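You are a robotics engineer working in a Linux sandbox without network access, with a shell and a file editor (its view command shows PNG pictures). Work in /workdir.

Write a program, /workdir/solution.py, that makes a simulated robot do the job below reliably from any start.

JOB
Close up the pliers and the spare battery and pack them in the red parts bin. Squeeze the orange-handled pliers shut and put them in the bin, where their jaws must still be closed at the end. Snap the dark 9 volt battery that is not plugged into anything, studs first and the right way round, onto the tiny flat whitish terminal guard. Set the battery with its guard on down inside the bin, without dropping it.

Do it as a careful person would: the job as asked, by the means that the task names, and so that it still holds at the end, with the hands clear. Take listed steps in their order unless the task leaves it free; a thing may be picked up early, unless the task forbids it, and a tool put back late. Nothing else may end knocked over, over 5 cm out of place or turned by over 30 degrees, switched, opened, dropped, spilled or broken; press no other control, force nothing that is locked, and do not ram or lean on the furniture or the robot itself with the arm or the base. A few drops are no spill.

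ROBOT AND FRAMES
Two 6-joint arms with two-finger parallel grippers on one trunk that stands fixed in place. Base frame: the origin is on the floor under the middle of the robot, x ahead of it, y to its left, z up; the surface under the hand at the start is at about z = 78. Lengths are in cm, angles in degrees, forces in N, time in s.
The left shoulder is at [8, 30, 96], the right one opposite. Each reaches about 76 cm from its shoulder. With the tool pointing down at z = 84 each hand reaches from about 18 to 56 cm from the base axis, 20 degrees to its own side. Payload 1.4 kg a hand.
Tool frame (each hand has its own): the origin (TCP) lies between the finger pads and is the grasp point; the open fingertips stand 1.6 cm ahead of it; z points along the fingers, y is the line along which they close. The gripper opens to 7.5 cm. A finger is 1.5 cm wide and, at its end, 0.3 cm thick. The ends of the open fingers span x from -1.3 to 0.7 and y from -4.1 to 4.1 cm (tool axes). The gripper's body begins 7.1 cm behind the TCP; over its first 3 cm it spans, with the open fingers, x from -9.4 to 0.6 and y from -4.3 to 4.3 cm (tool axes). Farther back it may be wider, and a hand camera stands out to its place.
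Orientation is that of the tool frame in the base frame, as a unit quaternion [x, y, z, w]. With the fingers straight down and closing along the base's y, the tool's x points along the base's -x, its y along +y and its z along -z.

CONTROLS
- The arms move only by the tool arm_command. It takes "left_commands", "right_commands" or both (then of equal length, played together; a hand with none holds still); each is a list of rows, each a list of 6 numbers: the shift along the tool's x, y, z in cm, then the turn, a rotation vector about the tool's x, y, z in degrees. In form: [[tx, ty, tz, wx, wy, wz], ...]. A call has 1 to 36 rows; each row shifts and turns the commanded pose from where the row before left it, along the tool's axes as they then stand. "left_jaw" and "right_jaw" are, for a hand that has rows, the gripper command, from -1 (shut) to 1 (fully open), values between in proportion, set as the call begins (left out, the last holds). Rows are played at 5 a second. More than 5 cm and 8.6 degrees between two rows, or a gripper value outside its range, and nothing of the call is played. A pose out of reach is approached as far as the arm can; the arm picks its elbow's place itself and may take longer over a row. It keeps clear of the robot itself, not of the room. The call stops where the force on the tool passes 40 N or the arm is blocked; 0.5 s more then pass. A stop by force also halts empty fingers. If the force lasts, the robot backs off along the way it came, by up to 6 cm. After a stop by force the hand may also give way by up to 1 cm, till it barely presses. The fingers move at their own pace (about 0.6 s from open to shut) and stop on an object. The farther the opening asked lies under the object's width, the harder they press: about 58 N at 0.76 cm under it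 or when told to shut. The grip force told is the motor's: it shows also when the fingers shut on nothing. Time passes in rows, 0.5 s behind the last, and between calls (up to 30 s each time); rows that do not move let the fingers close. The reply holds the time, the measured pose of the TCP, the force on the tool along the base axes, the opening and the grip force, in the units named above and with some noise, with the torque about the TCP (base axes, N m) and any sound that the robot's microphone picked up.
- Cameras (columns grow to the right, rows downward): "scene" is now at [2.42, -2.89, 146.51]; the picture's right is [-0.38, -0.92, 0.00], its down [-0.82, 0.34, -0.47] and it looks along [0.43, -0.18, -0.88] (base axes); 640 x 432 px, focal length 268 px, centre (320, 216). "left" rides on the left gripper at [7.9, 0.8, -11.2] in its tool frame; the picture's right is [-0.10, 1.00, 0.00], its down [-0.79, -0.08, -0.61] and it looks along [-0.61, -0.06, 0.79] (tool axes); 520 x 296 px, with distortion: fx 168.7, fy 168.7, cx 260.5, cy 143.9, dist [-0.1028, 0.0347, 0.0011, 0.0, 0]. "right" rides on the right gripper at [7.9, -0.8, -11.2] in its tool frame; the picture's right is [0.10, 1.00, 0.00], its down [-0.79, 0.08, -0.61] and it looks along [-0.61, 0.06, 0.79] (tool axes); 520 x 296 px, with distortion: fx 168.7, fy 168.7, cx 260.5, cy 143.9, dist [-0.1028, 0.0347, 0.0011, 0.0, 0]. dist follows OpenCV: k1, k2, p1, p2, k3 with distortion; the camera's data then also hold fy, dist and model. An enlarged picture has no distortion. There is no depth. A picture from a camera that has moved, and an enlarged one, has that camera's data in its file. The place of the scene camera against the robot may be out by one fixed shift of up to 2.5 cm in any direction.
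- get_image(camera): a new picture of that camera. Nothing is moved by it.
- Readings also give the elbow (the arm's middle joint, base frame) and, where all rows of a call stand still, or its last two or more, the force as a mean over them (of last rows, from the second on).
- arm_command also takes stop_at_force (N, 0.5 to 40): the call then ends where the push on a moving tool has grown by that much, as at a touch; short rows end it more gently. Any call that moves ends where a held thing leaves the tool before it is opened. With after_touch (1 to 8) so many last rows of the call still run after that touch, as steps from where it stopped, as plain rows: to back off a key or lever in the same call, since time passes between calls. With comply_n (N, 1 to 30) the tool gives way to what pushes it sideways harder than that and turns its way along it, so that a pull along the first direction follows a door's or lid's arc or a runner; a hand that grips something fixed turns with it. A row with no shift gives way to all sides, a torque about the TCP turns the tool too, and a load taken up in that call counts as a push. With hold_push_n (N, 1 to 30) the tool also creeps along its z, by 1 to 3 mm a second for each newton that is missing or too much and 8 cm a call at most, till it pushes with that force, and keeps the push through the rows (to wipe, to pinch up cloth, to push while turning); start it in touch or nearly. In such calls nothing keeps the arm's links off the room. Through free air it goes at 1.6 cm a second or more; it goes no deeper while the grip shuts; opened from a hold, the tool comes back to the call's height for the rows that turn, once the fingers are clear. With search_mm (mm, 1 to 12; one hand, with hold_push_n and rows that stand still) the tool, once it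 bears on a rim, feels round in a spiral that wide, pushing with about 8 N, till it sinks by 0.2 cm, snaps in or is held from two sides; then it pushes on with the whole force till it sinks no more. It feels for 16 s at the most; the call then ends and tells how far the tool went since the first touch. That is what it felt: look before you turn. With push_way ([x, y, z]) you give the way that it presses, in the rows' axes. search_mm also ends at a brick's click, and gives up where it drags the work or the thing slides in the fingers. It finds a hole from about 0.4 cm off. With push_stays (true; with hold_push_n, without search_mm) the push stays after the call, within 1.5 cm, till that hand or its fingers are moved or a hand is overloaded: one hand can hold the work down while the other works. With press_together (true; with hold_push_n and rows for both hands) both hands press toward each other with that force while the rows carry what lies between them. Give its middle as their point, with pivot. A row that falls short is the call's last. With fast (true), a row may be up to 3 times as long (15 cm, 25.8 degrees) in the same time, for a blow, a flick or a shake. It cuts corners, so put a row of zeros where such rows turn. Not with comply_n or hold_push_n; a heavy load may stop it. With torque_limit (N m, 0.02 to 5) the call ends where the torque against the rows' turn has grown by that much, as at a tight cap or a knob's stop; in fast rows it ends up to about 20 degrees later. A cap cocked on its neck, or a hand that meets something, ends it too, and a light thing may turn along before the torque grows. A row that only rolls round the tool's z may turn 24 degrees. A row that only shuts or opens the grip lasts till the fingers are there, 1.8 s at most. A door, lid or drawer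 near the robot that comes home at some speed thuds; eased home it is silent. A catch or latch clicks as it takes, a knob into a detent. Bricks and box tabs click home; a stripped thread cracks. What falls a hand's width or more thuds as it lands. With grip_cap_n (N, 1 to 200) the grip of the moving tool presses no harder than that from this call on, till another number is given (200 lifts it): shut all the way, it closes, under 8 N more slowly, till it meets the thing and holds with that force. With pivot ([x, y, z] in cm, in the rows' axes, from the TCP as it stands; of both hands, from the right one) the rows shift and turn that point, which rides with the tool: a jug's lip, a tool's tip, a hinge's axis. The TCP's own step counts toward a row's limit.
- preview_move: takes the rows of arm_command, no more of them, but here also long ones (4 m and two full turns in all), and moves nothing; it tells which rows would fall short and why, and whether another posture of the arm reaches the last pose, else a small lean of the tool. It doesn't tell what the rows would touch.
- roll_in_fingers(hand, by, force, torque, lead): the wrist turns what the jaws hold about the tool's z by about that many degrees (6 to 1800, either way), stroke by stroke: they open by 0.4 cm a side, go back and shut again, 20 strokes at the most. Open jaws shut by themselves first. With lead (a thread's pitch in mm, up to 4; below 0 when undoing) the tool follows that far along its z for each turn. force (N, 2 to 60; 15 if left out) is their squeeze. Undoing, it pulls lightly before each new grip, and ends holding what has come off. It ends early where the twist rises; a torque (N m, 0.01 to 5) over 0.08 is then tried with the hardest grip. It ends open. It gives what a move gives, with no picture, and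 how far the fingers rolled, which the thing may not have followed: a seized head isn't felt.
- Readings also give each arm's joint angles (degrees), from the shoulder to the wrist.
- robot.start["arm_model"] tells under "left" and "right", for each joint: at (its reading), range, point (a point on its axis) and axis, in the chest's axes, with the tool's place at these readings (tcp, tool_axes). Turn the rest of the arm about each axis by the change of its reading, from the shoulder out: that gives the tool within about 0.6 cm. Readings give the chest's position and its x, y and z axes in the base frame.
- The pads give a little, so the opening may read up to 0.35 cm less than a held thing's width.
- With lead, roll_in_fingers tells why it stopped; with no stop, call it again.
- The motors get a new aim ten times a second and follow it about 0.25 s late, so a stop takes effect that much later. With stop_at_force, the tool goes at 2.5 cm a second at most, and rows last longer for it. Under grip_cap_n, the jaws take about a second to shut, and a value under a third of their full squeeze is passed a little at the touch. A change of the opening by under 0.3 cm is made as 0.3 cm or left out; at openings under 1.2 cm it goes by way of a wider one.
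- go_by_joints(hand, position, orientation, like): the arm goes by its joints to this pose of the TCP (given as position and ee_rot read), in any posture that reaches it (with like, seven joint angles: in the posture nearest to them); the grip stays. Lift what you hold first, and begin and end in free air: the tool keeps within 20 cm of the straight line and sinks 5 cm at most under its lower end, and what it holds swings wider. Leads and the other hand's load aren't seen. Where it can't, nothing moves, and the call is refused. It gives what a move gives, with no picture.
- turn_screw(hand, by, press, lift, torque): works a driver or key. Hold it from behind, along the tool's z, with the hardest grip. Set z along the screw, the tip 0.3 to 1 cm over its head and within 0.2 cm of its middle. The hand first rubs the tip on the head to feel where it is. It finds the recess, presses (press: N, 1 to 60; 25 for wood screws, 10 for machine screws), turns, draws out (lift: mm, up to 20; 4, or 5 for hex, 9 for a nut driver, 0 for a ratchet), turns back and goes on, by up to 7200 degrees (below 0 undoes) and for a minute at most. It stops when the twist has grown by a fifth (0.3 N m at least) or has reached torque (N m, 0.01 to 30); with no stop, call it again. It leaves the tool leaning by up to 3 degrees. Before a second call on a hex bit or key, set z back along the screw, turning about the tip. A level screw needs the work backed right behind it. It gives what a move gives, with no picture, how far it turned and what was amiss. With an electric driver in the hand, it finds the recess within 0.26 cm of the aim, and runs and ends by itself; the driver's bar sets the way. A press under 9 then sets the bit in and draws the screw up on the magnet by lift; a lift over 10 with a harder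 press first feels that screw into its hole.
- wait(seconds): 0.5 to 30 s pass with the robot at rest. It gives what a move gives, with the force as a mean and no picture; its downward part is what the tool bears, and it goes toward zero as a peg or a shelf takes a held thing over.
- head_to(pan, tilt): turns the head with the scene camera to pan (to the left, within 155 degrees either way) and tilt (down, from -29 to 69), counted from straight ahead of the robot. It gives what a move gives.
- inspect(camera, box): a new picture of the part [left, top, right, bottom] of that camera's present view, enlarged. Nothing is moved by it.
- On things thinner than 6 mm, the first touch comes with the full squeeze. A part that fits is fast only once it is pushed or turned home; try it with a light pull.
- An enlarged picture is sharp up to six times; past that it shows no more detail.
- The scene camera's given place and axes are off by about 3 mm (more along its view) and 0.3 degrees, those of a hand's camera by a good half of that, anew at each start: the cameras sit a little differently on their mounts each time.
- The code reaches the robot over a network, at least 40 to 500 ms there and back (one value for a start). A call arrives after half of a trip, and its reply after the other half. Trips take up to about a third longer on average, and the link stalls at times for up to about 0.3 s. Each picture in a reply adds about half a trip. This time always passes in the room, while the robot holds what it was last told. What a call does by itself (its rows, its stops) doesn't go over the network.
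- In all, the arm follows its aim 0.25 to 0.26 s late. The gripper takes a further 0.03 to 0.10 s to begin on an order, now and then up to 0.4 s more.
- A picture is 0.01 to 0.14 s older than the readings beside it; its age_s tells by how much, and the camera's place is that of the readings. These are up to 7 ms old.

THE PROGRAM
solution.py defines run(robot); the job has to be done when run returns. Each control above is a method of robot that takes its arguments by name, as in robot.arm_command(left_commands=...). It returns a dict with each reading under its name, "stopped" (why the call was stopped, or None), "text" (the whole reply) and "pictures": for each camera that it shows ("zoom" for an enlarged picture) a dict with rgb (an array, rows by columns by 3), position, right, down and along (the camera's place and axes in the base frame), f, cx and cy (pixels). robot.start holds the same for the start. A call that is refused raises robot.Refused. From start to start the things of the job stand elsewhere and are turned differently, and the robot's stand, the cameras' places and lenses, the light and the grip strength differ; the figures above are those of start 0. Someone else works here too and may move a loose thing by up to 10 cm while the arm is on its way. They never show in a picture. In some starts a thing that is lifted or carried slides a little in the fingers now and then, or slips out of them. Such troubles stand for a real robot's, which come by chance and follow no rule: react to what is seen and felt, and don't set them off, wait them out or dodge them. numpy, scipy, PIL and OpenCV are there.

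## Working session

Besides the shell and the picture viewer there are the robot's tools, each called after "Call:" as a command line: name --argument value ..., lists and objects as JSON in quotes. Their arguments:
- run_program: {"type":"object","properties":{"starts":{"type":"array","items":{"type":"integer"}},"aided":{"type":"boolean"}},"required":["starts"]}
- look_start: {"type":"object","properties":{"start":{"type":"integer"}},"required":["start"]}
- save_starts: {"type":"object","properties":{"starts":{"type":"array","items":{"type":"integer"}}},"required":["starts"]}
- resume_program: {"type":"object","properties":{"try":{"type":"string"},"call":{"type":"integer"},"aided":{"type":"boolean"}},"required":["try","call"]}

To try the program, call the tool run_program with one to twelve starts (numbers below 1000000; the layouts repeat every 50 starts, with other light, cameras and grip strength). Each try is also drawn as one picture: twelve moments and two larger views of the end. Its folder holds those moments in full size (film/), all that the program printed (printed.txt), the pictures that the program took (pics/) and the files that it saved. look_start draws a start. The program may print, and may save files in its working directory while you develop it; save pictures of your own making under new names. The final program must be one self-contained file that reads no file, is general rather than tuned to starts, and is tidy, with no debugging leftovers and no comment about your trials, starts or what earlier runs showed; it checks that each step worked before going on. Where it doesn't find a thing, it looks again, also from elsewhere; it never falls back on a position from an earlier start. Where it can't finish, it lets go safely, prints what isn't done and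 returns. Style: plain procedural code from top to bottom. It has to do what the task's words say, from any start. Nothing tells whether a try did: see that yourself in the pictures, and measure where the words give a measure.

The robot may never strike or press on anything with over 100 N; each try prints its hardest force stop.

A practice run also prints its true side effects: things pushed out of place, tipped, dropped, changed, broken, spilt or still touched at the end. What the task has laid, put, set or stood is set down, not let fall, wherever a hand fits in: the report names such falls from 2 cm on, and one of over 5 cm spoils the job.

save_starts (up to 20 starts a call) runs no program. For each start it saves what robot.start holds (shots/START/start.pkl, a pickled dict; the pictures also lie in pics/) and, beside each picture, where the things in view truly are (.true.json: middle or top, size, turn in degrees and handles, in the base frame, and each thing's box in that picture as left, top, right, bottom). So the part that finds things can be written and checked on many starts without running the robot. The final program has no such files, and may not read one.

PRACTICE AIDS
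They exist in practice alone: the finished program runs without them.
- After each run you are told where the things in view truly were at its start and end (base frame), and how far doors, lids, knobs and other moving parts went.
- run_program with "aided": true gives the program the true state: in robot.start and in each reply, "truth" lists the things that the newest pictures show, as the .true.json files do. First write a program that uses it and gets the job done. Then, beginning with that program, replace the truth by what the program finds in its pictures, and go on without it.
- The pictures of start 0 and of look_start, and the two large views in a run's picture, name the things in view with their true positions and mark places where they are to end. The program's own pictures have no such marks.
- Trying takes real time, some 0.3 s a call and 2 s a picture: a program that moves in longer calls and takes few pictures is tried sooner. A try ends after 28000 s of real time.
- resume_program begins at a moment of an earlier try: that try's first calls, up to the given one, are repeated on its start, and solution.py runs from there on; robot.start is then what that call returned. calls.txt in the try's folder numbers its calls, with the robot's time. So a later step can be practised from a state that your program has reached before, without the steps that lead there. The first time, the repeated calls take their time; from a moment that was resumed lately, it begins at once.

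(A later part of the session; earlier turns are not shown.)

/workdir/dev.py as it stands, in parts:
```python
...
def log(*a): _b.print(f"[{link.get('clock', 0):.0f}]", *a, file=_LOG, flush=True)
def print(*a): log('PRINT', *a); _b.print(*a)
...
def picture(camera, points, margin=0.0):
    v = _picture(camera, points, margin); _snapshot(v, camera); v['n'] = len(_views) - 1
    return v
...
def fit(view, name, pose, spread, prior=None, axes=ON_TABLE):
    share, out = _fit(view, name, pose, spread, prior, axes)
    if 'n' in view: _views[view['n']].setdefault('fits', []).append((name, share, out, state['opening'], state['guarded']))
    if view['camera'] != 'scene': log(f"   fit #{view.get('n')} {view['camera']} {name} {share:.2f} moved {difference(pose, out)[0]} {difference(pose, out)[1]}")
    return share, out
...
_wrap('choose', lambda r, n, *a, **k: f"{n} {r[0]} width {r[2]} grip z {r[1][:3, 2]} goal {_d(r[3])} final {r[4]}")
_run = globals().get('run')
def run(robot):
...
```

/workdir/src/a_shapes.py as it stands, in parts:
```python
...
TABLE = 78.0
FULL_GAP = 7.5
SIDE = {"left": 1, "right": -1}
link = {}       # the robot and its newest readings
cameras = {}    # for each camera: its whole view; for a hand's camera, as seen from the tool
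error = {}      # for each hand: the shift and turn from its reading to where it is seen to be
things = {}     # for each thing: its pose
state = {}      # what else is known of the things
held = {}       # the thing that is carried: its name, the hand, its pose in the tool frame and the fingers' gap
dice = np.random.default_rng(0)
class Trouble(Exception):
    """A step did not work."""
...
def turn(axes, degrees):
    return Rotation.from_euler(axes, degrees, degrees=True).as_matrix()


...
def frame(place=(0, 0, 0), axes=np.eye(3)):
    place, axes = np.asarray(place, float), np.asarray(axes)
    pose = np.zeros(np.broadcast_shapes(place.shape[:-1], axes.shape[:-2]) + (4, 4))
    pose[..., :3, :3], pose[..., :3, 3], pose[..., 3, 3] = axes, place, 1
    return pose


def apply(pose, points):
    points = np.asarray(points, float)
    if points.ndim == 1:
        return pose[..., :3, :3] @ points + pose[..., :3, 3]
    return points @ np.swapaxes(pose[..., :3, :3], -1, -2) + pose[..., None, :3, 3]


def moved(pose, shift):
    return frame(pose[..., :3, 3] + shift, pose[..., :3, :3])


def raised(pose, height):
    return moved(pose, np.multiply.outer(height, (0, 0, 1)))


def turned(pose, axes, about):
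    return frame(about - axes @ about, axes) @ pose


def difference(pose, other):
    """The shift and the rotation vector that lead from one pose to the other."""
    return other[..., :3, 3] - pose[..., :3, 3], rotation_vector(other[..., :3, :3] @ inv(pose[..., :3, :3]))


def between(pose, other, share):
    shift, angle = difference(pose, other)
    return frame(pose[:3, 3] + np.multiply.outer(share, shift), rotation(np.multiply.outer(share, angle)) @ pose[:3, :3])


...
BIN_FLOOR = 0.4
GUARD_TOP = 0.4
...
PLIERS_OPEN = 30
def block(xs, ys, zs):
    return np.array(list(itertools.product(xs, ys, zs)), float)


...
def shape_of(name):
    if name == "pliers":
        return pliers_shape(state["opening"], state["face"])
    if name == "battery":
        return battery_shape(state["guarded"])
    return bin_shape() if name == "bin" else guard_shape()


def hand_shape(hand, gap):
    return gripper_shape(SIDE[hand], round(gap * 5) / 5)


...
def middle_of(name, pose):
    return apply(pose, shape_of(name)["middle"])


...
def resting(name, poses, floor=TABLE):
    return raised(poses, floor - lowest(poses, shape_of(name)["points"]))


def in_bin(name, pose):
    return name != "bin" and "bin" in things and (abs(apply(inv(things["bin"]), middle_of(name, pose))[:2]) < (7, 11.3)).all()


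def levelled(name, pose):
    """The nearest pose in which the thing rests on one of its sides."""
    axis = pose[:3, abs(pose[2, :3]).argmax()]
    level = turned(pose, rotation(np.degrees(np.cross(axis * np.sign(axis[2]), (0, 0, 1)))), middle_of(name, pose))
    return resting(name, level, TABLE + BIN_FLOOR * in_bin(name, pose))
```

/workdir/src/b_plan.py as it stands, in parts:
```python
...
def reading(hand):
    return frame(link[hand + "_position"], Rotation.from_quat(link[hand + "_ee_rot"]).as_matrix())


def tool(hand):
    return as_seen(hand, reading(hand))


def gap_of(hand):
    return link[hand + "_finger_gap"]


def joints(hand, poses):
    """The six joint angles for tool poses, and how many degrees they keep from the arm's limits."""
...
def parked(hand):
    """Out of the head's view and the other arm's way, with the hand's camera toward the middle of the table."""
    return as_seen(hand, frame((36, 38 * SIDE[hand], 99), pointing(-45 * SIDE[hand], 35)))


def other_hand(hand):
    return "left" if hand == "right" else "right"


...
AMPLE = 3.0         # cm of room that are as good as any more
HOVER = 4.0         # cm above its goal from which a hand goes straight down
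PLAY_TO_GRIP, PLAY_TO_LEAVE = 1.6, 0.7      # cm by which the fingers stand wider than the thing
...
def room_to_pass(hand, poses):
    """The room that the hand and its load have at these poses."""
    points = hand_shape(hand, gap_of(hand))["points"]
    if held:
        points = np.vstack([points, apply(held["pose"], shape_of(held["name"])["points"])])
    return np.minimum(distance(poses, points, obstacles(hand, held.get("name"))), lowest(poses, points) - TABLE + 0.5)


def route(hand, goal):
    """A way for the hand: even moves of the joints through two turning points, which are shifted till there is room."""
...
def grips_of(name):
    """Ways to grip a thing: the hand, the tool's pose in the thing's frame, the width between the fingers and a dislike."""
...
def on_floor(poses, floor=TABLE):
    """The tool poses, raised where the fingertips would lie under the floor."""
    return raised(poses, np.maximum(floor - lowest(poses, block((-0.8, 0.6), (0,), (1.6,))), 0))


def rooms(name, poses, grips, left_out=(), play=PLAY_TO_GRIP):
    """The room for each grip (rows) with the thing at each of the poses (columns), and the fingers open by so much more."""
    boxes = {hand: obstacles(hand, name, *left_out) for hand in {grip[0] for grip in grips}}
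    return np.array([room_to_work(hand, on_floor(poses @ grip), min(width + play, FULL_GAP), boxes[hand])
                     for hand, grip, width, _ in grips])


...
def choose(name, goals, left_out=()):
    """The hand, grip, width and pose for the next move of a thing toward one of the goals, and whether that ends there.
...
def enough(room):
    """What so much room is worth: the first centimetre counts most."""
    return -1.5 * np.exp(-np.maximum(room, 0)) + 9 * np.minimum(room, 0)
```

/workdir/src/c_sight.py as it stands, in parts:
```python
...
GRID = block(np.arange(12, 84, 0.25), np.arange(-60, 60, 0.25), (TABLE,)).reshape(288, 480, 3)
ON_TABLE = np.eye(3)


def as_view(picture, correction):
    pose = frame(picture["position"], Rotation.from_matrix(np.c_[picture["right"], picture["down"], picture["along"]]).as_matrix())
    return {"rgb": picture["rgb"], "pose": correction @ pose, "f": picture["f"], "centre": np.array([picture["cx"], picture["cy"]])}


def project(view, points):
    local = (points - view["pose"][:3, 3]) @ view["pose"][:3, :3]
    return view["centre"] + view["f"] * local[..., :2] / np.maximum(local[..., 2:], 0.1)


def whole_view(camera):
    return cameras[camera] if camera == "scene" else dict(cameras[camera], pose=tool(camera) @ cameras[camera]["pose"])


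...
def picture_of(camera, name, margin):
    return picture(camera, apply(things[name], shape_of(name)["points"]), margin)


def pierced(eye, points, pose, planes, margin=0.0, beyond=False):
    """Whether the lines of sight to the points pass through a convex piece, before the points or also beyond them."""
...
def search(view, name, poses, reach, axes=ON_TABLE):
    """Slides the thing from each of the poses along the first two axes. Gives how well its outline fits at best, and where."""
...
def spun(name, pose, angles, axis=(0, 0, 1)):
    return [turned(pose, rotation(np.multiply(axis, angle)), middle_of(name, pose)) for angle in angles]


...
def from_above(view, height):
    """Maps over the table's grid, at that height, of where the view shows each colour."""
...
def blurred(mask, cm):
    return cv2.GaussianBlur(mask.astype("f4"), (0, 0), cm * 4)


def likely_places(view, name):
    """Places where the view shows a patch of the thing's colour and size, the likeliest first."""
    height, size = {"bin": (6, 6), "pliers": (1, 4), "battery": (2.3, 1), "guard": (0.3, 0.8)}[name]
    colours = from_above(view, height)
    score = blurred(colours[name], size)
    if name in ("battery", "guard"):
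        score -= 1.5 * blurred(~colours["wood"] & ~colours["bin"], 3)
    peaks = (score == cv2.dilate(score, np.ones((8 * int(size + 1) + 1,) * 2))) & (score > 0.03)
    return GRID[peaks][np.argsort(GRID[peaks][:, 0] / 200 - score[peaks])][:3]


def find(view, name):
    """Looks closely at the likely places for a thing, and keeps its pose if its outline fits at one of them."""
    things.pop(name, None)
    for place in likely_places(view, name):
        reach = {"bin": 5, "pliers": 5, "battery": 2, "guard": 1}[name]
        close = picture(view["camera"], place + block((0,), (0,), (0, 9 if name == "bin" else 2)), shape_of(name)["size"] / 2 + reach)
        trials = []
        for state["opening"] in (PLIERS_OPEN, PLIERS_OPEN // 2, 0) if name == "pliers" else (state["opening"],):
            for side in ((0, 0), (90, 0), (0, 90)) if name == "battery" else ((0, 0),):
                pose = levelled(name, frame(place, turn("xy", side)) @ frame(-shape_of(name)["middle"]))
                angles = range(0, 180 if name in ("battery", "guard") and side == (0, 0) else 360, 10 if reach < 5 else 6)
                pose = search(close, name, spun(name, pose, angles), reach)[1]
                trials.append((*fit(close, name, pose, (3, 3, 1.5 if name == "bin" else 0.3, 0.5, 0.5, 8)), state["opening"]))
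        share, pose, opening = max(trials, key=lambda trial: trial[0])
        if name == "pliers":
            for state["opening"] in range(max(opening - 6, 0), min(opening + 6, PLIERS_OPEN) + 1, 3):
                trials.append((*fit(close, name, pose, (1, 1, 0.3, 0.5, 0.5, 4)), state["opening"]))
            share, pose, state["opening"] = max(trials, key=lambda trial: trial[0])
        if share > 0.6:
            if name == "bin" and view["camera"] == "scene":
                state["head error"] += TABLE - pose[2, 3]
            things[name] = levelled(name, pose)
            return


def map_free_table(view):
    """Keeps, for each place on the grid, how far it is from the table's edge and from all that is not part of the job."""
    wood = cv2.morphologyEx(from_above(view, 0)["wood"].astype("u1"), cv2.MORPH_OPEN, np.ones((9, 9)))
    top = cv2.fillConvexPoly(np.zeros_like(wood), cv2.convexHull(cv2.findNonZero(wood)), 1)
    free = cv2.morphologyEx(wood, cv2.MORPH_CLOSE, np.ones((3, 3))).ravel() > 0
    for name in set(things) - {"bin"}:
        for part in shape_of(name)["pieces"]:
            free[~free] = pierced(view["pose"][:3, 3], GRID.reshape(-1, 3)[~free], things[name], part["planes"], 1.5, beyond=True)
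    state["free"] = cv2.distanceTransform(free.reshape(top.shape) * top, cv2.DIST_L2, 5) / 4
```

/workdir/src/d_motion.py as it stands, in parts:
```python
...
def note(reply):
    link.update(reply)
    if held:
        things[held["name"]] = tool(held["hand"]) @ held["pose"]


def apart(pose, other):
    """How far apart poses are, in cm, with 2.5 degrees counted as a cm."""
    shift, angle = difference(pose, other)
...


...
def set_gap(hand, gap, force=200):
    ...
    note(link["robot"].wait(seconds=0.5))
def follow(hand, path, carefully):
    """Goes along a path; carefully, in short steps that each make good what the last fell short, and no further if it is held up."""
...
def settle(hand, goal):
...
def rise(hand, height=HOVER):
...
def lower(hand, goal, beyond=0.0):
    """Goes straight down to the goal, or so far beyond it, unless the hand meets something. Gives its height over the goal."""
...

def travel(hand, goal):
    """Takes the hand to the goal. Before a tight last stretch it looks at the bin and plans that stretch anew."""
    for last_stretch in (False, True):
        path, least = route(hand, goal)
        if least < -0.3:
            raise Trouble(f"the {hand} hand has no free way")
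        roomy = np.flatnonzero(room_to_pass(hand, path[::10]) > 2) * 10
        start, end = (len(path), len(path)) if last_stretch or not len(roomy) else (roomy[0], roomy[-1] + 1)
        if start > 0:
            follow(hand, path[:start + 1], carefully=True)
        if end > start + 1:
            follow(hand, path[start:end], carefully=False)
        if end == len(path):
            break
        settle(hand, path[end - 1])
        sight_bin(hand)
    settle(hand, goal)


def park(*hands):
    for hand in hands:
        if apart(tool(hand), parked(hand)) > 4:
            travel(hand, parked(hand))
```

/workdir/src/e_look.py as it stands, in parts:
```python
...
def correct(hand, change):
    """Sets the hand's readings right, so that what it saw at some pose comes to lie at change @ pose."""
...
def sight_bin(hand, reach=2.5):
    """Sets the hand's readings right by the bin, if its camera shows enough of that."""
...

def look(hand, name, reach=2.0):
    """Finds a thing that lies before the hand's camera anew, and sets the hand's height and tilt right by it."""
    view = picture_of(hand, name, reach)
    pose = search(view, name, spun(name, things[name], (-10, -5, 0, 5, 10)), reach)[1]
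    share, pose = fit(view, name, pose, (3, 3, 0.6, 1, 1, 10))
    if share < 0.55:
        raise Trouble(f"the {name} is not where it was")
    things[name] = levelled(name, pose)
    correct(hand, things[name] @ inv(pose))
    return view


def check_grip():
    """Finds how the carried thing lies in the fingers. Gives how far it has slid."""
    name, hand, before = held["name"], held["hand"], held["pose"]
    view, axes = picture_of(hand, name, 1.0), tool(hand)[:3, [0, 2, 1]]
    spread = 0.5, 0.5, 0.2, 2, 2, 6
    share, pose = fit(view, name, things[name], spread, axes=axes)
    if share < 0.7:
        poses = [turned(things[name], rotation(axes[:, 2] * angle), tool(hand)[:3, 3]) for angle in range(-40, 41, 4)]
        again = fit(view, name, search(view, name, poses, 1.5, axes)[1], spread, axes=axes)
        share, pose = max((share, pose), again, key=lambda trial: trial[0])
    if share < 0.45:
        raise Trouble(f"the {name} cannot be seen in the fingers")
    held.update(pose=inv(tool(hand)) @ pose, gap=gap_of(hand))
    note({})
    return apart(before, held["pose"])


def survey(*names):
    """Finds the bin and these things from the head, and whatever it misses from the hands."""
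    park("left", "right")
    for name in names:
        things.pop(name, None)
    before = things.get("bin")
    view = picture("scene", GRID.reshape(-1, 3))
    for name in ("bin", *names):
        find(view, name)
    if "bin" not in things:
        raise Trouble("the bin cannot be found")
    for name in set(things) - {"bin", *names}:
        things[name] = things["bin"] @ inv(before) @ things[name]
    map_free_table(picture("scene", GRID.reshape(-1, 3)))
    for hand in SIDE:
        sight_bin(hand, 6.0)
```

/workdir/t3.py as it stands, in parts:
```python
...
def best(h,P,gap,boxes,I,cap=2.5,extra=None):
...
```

```bash
cd /workdir && python3 - <<'EOF'
s=open('src/a_shapes.py').read()
a=s.index('def levelled')
s=s[:a]+'''def levelled(name, pose):
    """The nearest pose in which the thing rests on one of its sides."""
    return resting(name, squared(pose, (0, 0, 1), middle_of(name, pose)), TABLE + BIN_FLOOR * in_bin(name, pose))
'''
s=s.replace('''def difference(pose, other):''','''def squared(pose, way, about):
    """The pose, turned till the nearest of its axes lies along the way."""
    shares = way @ pose[:3, :3]
    nearest = abs(shares).argmax()
    return turned(pose, Rotation.align_vectors(way, pose[:3, nearest] * np.sign(shares[nearest]))[0].as_matrix(), about)


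def difference(pose, other):''')
open('src/a_shapes.py','w').write(s)

s=open('src/c_sight.py').read()
a=s.index('def likely_places');b=s.index('def map_free_table')
s=s[:a]+'''def likely_places(view, name):
    """Places where the view shows a patch of the thing's colour and size that is no other known thing, the likeliest first."""
    height, size = {"bin": (6, 6), "pliers": (1, 4), "battery": (2.3, 1), "guard": (0.3, 0.8)}[name]
    colours = from_above(view, height)
    score = blurred(colours[name], size)
    if name in ("battery", "guard"):
        score -= 1.5 * blurred(~colours["wood"] & ~colours["bin"], 3)
    peaks = (score == cv2.dilate(score, np.ones((8 * int(size + 1) + 1,) * 2))) & (score > 0.03)
    places = GRID[peaks][np.argsort(GRID[peaks][:, 0] / 200 - score[peaks])]
    known = [(things[other], shape_of(other)) for other in set(things) - {"bin"}]
    for pose, body in known + [(tool(hand), hand_shape(hand, gap_of(hand))) for hand in SIDE if name != "bin"]:
        for part in body["pieces"][:5 if body["size"] > 25 else None]:
            places = places[~pierced(view["pose"][:3, 3], places + (0, 0, height), pose, part["planes"], 0.5, beyond=True)]
    return places[:3]


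def fit_opening(view, pose, spread):
    """Fits the pliers with openings near the one believed, and keeps the best."""
    trials = []
    for state["opening"] in range(max(state["opening"] - 6, 0), min(state["opening"] + 6, PLIERS_OPEN) + 1, 3):
        trials.append((*fit(view, "pliers", pose, spread), state["opening"]))
    share, pose, state["opening"] = max(trials, key=lambda trial: trial[0] - trial[2] / 300)
    return share, pose


def find(view, name):
    """Looks closely at the likely places for a thing, and keeps its pose if its outline fits at one of them."""
    things.pop(name, None)
    forms = [(state["opening"], state["face"], side) for side in ((0, 0), (90, 0), (0, 90), (180, 0))[:4 if name == "battery" else 1]]
    if name == "pliers":
        forms = [(opening, face, (0, 0)) for opening in (PLIERS_OPEN, PLIERS_OPEN // 2, 0) for face in (1, -1)]
    for place in likely_places(view, name):
        reach = {"bin": 5, "pliers": 5, "battery": 2, "guard": 1}[name]
        close = picture(view["camera"], place + block((0,), (0,), (0, 9 if name == "bin" else 2)), shape_of(name)["size"] / 2 + reach)
        trials = []
        for state["opening"], state["face"], side in forms:
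            pose = levelled(name, frame(place, turn("xy", side)) @ frame(-shape_of(name)["middle"]))
            angles = range(-180, 0 if reach < 5 and 90 not in side else 180, 10 if reach < 5 else 6)
            pose = search(close, name, spun(name, pose, angles), reach)[1]
            trials.append((*fit(close, name, pose, (3, 3, 1.5 if name == "bin" else 0.3, 0.5, 0.5, 8)), state["opening"], state["face"]))
        share, pose, state["opening"], state["face"] = max(trials, key=lambda trial: trial[0])
        if name == "pliers":
            share, pose = fit_opening(close, pose, (1, 1, 0.3, 0.5, 0.5, 4))
        if share > 0.6:
            if name == "bin" and view["camera"] == "scene":
                state["head error"] += TABLE - pose[2, 3]
            things[name] = levelled(name, pose)
            if name == "guard":
                find_ring(close)
            return


def face_on(view, pose, height, half=(1.3, 0.7)):
    """The brightness over a thing's face at that height of its frame, 20 cells to the cm, with its x along the rows."""
    cells = block(np.linspace(-half[0], half[0], round(40 * half[0]) + 1), np.linspace(-half[1], half[1], round(40 * half[1]) + 1), (height,))
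    pixels = project(view, apply(pose, cells)).astype("f4").reshape(round(40 * half[0]) + 1, -1, 2)
    return cv2.remap(view["rgb"].mean(2, dtype="f4"), pixels, None, cv2.INTER_LINEAR)


def find_ring(view):
    """Turns the guard's frame so that its ring, which casts more shade than its small stud, lies toward +x."""
    face = face_on(view, things["guard"], GUARD_TOP + 0.1)
    shade = np.maximum(np.median(face) - face, 0) ** 2
    if shade[:len(face) // 2].sum() > shade[len(face) // 2:].sum():
        things["guard"] = things["guard"] @ HALF_TURN


'''+s[b:]
s=s.replace("ON_TABLE = np.eye(3)\n",'ON_TABLE = np.eye(3)\nHALF_TURN = frame(axes=turn("z", 180))\n')
open('src/c_sight.py','w').write(s)

s=open('src/d_motion.py').read()
a=s.index('def travel');b=s.index('def park')
s=s[:a]+'''def travel(hand, goal):
    """Takes the hand to the goal. Before a tight last stretch it looks anew; it gives up there if its load has slid."""
    for last_stretch in (False, True):
        path, least = route(hand, goal)
        room = room_to_pass(hand, path[::10])
        if least < min(room[0], 0) - 0.5:
            raise Trouble(f"the {hand} hand has no free way")
        roomy = np.flatnonzero(room > 2) * 10
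        start, end = (len(path), len(path)) if last_stretch or not len(roomy) else (roomy[0], roomy[-1] + 1)
        if start > 0:
            follow(hand, path[:start + 1], carefully=True)
        if end > start + 1:
            follow(hand, path[start:end], carefully=False)
        if end == len(path):
            break
        settle(hand, path[end - 1])
        sight_bin(hand)
        if held.get("hand") == hand and check_grip() > 0.5:
            return False
    settle(hand, goal)
    return True


'''+s[b:]
s=s.replace('''        if apart(tool(hand), parked(hand)) > 4:
            travel(hand, parked(hand))''','''        if apart(tool(hand), parked(hand)) > 4:
            travel(hand, parked(hand))''')
open('src/d_motion.py','w').write(s)

s=open('src/e_look.py').read()
a=s.index('def look');b=s.index('def check_grip')
s=s[:a]+'''def look(hand, name, reach=2.5, moved_itself=True):
    """Finds a thing that lies before the hand's camera anew, and sets the hand's height and tilt right by it.

    Where the thing is not taken to have moved, the rest of the difference is put down to the hand as well.
    """
    view = picture_of(hand, name, reach)
    pose = search(view, name, spun(name, things[name], (-10, -5, 0, 5, 10)), reach)[1]
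    share, pose = fit(view, name, pose, (3, 3, 0.6, 1.5, 1.5, 10))
    if name == "pliers":
        share, pose = fit_opening(view, pose, (1, 1, 0.3, 0.5, 0.5, 4))
    if share < 0.55:
        raise Trouble(f"the {name} is not where it was")
    if moved_itself:
        things[name] = levelled(name, pose)
    correct(hand, things[name] @ inv(pose))
    return view


'''+s[b:]
a=s.index('def survey')
s=s[:a]+'''def survey(*names):
    """Finds the bin and these things from the head, and whatever it misses from the hands."""
    park("left", "right")
    for name in names:
        things.pop(name, None)
    before = things.get("bin")
    view = picture("scene", GRID.reshape(-1, 3))
    for name in ("bin", *names):
        find(view, name)
    if "bin" not in things:
        raise Trouble("the bin cannot be found")
    for name in set(things) - {"bin", *names, held.get("name")}:
        things[name] = things["bin"] @ inv(before) @ things[name]
    for hand in SIDE:
        sight_bin(hand, 6.0)
    for hand in SIDE:
        for name in [name for name in names if name not in things]:
            find(picture(hand, GRID.reshape(-1, 3)), name)
    map_free_table(picture("scene", GRID.reshape(-1, 3)))
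    for name in set(names) - set(things):
        raise Trouble(f"the {name} cannot be found")
'''
open('src/e_look.py','w').write(s)

open('src/f_job.py','w').write('''

# ---------------------------------------------------------------- handling

SHUT = 3            # degrees of opening up to which the pliers count as shut


def close_round(name, hand, grip, width):
    """Brings the open fingers down round a thing and shuts them."""
    park(other_hand(hand))
    set_gap(hand, min(width + PLAY_TO_GRIP, FULL_GAP))
    travel(hand, raised(on_floor(things[name] @ grip), HOVER))
    look(hand, name, moved_itself=sight_bin(hand))
    if rooms(name, things[name][None], [(hand, grip, width, 0)])[0, 0] < -0.3:
        raise Trouble(f"the {name} lies where the {hand} hand has no room")
    settle(hand, raised(on_floor(things[name] @ grip), HOVER - 1))
    look(hand, name, 0.7)
    if lower(hand, on_floor(things[name] @ grip)) > (0.25 if name == "guard" else 0.5):
        rise(hand)
        raise Trouble(f"the fingers did not get down beside the {name}")
    set_gap(hand, 0, 20 if name == "guard" else 200)


def open_and_rise(hand, play):
    held.clear()
    set_gap(hand, min(gap_of(hand) + play, FULL_GAP))
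    rise(hand)


def pick_up(name, hand, grip, width):
    close_round(name, hand, grip, width)
    if not 1.2 < gap_of(hand) < width + 0.5:
        open_and_rise(hand, 2 * PLAY_TO_GRIP)
        raise Trouble(f"the fingers did not shut on the {name}")
    pose = inv(tool(hand)) @ things[name]
    pose = squared(pose, (0, 1, 0), apply(pose, grip[:3, 3]))
    held.update(name=name, hand=hand, gap=gap_of(hand), pose=moved(pose, apply(pose, grip[:3, 3]) * (0, -1, 0)))
    rise(hand)
    check_grip()


def set_down(goal):
    """Lowers the carried thing till it bears on what is under it, lets go and looks whether it has stayed."""
    name, hand = held["name"], held["hand"]
    settle(hand, raised(goal, HOVER) @ inv(held["pose"]))
    if abs(lower(hand, goal @ inv(held["pose"]), beyond=1.0)) > 0.7:
        rise(hand)
        raise Trouble(f"the {name} did not come down where it should")
    things[name] = levelled(name, things[name])
    open_and_rise(hand, PLAY_TO_LEAVE + 0.2 if in_bin(name, goal) else PLAY_TO_GRIP)
    look(hand, name, 1.5)


def bring_over(name, goals, left_out=()):
    """Carries a thing till it hangs over one of the goals, gripping it anew on the way where need be. Gives that goal."""
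    for _ in range(12):
        hand, grip, width, goal, final = choose(name, goals(name), left_out)
        if not held:
            pick_up(name, hand, grip, width)
        elif name == "battery" and not state["studs seen"]:
            look_at_studs()
        elif travel(hand, raised(goal, HOVER) @ grip) and check_grip() < 1:
            if final:
                return goal
            set_down(goal)
    raise Trouble(f"the {name} could not be brought into place")


def look_at_studs():
    """Turns the battery's studs toward the other hand's camera, and its frame so that the small stud lies toward +x."""
    hand = held["hand"]
    eye = whole_view(other_hand(hand))["pose"][:3, 3]
    places = GRID[::8, ::8][state["free"][::8, ::8] > 5]
    poses = frame(dice.choice(places, 20000) + np.outer(dice.uniform(6, 20, 20000), (0, 0, 1)), Rotation.random(20000, dice).as_matrix())
    rays = poses[:, :3, 3] - eye
    facing = (rays * poses[:, :3, 2]).sum(1) / norm(rays, axis=1)
    q, slack = joints(hand, poses @ inv(held["pose"]))
    cost = norm(rays, axis=1) / 20 - 4 * facing + poses[:, 2, 3] / 10 + abs(q - joints(hand, tool(hand))[0]).max(1) / 60
    good = np.flatnonzero((facing > 0.75) & (slack > 8) & (norm(rays, axis=1) > 25))
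    good = good[room_to_pass(hand, poses[good] @ inv(held["pose"])) > AMPLE]
    if not len(good):
        raise Trouble("the battery's studs cannot be turned toward a camera")
    travel(hand, poses[good[cost[good].argmin()]] @ inv(held["pose"]))
    check_grip()
    view = picture_of(other_hand(hand), "battery", 2.5)
    picture_of("scene", "battery", 2.5)
    state["studs seen"] = True


# ---------------------------------------------------------------- the job

def squeeze_pliers():
    grips = grips_of("jaws")
    worth = enough(rooms("pliers", things["pliers"][None], grips)[:, 0]) - [grip[3] for grip in grips]
    hand, grip, width, _ = grips[worth.argmax()]
    close_round("pliers", hand, grip, width)
    state["opening"] = 0
    open_and_rise(hand, PLAY_TO_GRIP)
    look(hand, "pliers", 1.5)
    if state["opening"] > SHUT:
        raise Trouble("the pliers did not shut")


def pack_pliers():
    if state["opening"] > SHUT:
        squeeze_pliers()
    if held or not in_bin("pliers", things["pliers"]):
        set_down(bring_over("pliers", goals_in_bin))
    if state["opening"] > SHUT or not in_bin("pliers", things["pliers"]):
        raise Trouble("the pliers do not lie shut in the bin")


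def goals_on_guard(_):
    return raised(things["guard"], GUARD_TOP + 0.2)[None], np.full(1, AMPLE), np.zeros(1)


def press(hand, goal):
    """Presses straight down till there is a snap or the push is firm, and takes the push off again."""
    before, depth = link[hand + "_contact_force"][2], 0.0
    while link.get("heard") != "snap" and abs(link[hand + "_contact_force"][2] - before) < 28 and depth < 5.5:
        height = tool(hand)[2, 3] - goal[2, 3]
        command(hand, raised(between(tool(hand), raised(goal, height), 0.7), -0.3))
        depth += 0.3
    for _ in range(round(depth / 0.5)):
        height = tool(hand)[2, 3] - goal[2, 3]
        command(hand, raised(between(tool(hand), raised(goal, height), 0.7), 0.5))


def snap_battery():
    bring_over("battery", goals_on_guard, ("guard",))
    hand, planned = held["hand"], things["guard"]
    find_ring(look(hand, "guard", moved_itself=sight_bin(hand)))
    if apart(planned, things["guard"]) > 8:
        raise Trouble("the guard lies the other way round")
    for height in (2.0, 0.8):
        settle(hand, raised(goals_on_guard("battery")[0][0], height) @ inv(held["pose"]))
        look(hand, "guard", 0.5)
        check_grip()
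    goal = goals_on_guard("battery")[0][0] @ inv(held["pose"])
    lower(hand, goal, beyond=1.0)
    picture_of(hand, "battery", 1.0)
    press(hand, goal)
    picture_of(hand, "battery", 1.0)
    rise(hand)
    state["guarded"] = True
    things.pop("guard")
    check_grip()


def pack_battery():
    if held or not in_bin("battery", things["battery"]):
        set_down(bring_over("battery", goals_in_bin))


def begin(robot):
    link["robot"] = robot
    note(robot.start)
    state.update({"opening": PLIERS_OPEN, "face": 1, "guarded": False, "studs seen": False, "head error": 0.0})
    for hand in SIDE:
        error[hand] = np.zeros(3), np.eye(3)
        cameras[hand] = dict(as_view(robot.start["pictures"][hand], inv(reading(hand))), camera=hand)
    note(robot.head_to(pan=0, tilt=57))
    cameras["scene"] = dict(as_view(robot.get_image(camera="scene")["pictures"]["scene"], np.eye(4)), camera="scene")


def run(robot):
    begin(robot)
    steps = [(pack_pliers, "pliers", "the pliers are not packed shut"), (snap_battery, "guard", "the guard is not on the battery"),
             (pack_battery, "battery", "the battery is not packed")]
    for _ in range(2):
        try:
            survey(*[name for name in ("pliers", "battery", "guard") if name in [step[1] for step in steps] and name != held.get("name")])
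            while steps:
                steps[0][0]()
                steps.pop(0)
            break
        except (Trouble, robot.Refused) as trouble:
            print(f"Trouble: {trouble}.")
    park("left", "right")
    print("Not done: " + "; ".join(step[2] for step in steps) + "." if steps else "Done.")
''')
s=open('src/d_motion.py').read()
s=s.replace("    link.update(reply)\n","    link.update({\"heard\": None}, **reply)\n")
open('src/d_motion.py','w').write(s)
s=open('dev.py').read()
s=s.replace("_run = globals().get('run')","""_command = command
def command(hand, poses):
    try: _command(hand, poses)
    finally:
        if _V[0]: log(f"     c {tool(hand)[:3, 3]} r {difference(_V[1], tool(hand))[1]} F {link[hand + '_contact_force']} gap {gap_of(hand)}")
_V = [0, None]
def _verbose(name):
    f = globals()[name]
    def g(h, goal, *a, **k):
        _V[:] = 1, goal; log(name, 'goal', goal[:3, 3])
        try: return f(h, goal, *a, **k)
        finally: _V[0] = 0
    globals()[name] = g
_verbose('press'); _verbose('lower')
_run = globals().get('run')""")
open('dev.py','w').write(s)
EOF
./build.sh; python3 -c "import p"; grep -n "heard" runs/010_start12/*.txt runs/009_start9/*.txt | head -5
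```

```text
runs/010_start12/log.txt:51:heard: snap
```

Call:
run_program --starts '[7,0]' --aided true

```text
start 7: the program ran to its end; ended at 229 s after 226 calls; force stops 0; side effects: pliers is still touched; pliers arm is still touched; picture: runs/014_start7/film.png
truly, at the start (base frame, cm): pliers handle middle [33.9, -15.1, 78.9], turned to 30.0 degrees (shut 0.0, open 30.0); orange combination pliers middle [39.0, -17.2, 78.9], turned -106.0 degrees; battery terminal guard middle [44.0, 10.8, 78.3], turned -63.0 degrees; spare 9 volt battery middle [53.0, 20.0, 80.3], turned -90.0 degrees; short red wire middle [59.5, -26.6, 78.2], turned -116.0 degrees; red parts bin middle [55.0, -7.0, 84.2], turned 0.0 degrees; cream surface socket middle [69.9, 30.8, 80.0], turned -84.0 degrees; light blue cable middle [72.6, -35.9, 78.8]; white cable middle [75.4, -40.0, 79.2]; clear-handled screwdriver middle [73.4, -5.5, 78.8], turned 17.0 degrees; tall blue housing middle [61.5, 63.5, 81.2], turned -104.0 degrees; white triple switch middle [71.9, 4.1, 79.2], turned -93.0 degrees; dark blue cable middle [80.2, -41.0, 78.3]; white switch first rocker middle [73.9, 4.0, 80.4], turned to -7.0 degrees (shut -7.0, open 7.0)
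truly, at the end (base frame, cm): pliers handle middle [36.9, -34.4, 98.3], turned to -0.0 degrees (shut 0.0, open 30.0); orange combination pliers middle [37.5, -37.5, 97.7], turned -132.0 degrees; battery terminal guard middle [44.0, 10.8, 78.3], turned -63.0 degrees; spare 9 volt battery middle [53.0, 20.0, 80.3], turned -90.0 degrees; cream surface socket middle [69.9, 30.8, 80.0], turned -84.0 degrees; red parts bin middle [55.0, -7.0, 84.3], turned 0.0 degrees; tall blue housing middle [61.5, 63.5, 81.2], turned -104.0 degrees; light blue cable middle [72.6, -35.9, 78.8]; white cable middle [75.4, -40.0, 79.2]
truly, parts that move: pliers handle turns from 0 (shut) to 30 (open) degrees: 30 at the start, -0 to 30 on the way, -0 at the end; white switch first rocker turns from -7 (shut) to 7 (open) degrees: -7 at the start, -7 to -7 on the way, -7 at the end; white switch third rocker turns from -7 (shut) to 7 (open) degrees: 7 at the start, 7 to 7 on the way, 7 at the end; white switch second rocker turns from -7 (shut) to 7 (open) degrees: 7 at the start, 7 to 7 on the way, 7 at the end
Trouble: the right hand was held up.
Trouble: the pliers did not come down where it should.
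Not done: the pliers are not packed shut; the guard is not on the battery; the battery is not packed.

start 0: the program ran to its end; ended at 332 s after 284 calls; force stops 0; side effects: pliers is still touched; pliers arm is still touched; picture: runs/014_start0/film.png
truly, at the start (base frame, cm): pliers handle middle [27.3, -20.6, 78.9], turned to 30.0 degrees (shut 0.0, open 30.0); orange combination pliers middle [32.5, -18.9, 78.9], turned -66.0 degrees; battery terminal guard middle [35.0, 15.4, 78.3], turned 137.0 degrees; spare 9 volt battery middle [48.0, 20.0, 80.3], turned -90.0 degrees; short red wire middle [54.5, -26.6, 78.2], turned -116.0 degrees; cream surface socket middle [64.9, 30.8, 80.0], turned -84.0 degrees; red parts bin middle [50.0, -7.0, 84.2], turned 0.0 degrees; light blue cable middle [67.6, -35.9, 78.8]; white cable middle [70.4, -40.0, 79.2]; clear-handled screwdriver middle [68.4, -5.5, 78.8], turned 17.0 degrees; white switch third rocker middle [65.0, 4.2, 80.4], turned to 7.0 degrees (shut -7.0, open 7.0); tall blue housing middle [56.5, 63.5, 81.2], turned -104.0 degrees; white switch second rocker middle [66.9, 4.1, 80.4], turned to 7.0 degrees (shut -7.0, open 7.0); white triple switch middle [66.9, 4.1, 79.2], turned -93.0 degrees; dark blue cable middle [75.2, -41.0, 78.3]; white switch first rocker middle [68.9, 4.0, 80.4], turned to -7.0 degrees (shut -7.0, open 7.0)
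truly, at the end (base frame, cm): pliers handle middle [36.0, -40.3, 97.9], turned to -0.0 degrees (shut 0.0, open 30.0); orange combination pliers middle [35.3, -37.3, 98.8], turned 48.0 degrees; reject bin top [50.3, -4.6, 78.4], turned -5.0 degrees; battery terminal guard middle [35.0, 15.4, 78.3], turned 137.0 degrees; spare 9 volt battery middle [48.0, 20.0, 80.3], turned -90.0 degrees; cream surface socket middle [64.9, 30.8, 80.0], turned -84.0 degrees; tall blue housing middle [56.5, 63.5, 81.2], turned -104.0 degrees; light blue cable middle [67.6, -35.9, 78.8]; white cable middle [70.4, -40.0, 79.2]; red parts bin middle [50.3, -4.6, 84.2], turned -5.0 degrees
truly, parts that move: pliers handle turns from 0 (shut) to 30 (open) degrees: 30 at the start, -0 to 30 on the way, -0 at the end; white switch third rocker turns from -7 (shut) to 7 (open) degrees: 7 at the start, 7 to 7 on the way, 7 at the end; white switch second rocker turns from -7 (shut) to 7 (open) degrees: 7 at the start, 7 to 7 on the way, 7 at the end; white switch first rocker turns from -7 (shut) to 7 (open) degrees: -7 at the start, -7 to -7 on the way, -7 at the end
Trouble: the pliers did not come down where it should.
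Trouble: the pliers did not come down where it should.
Not done: the pliers are not packed shut; the guard is not on the battery; the battery is not packed.
```

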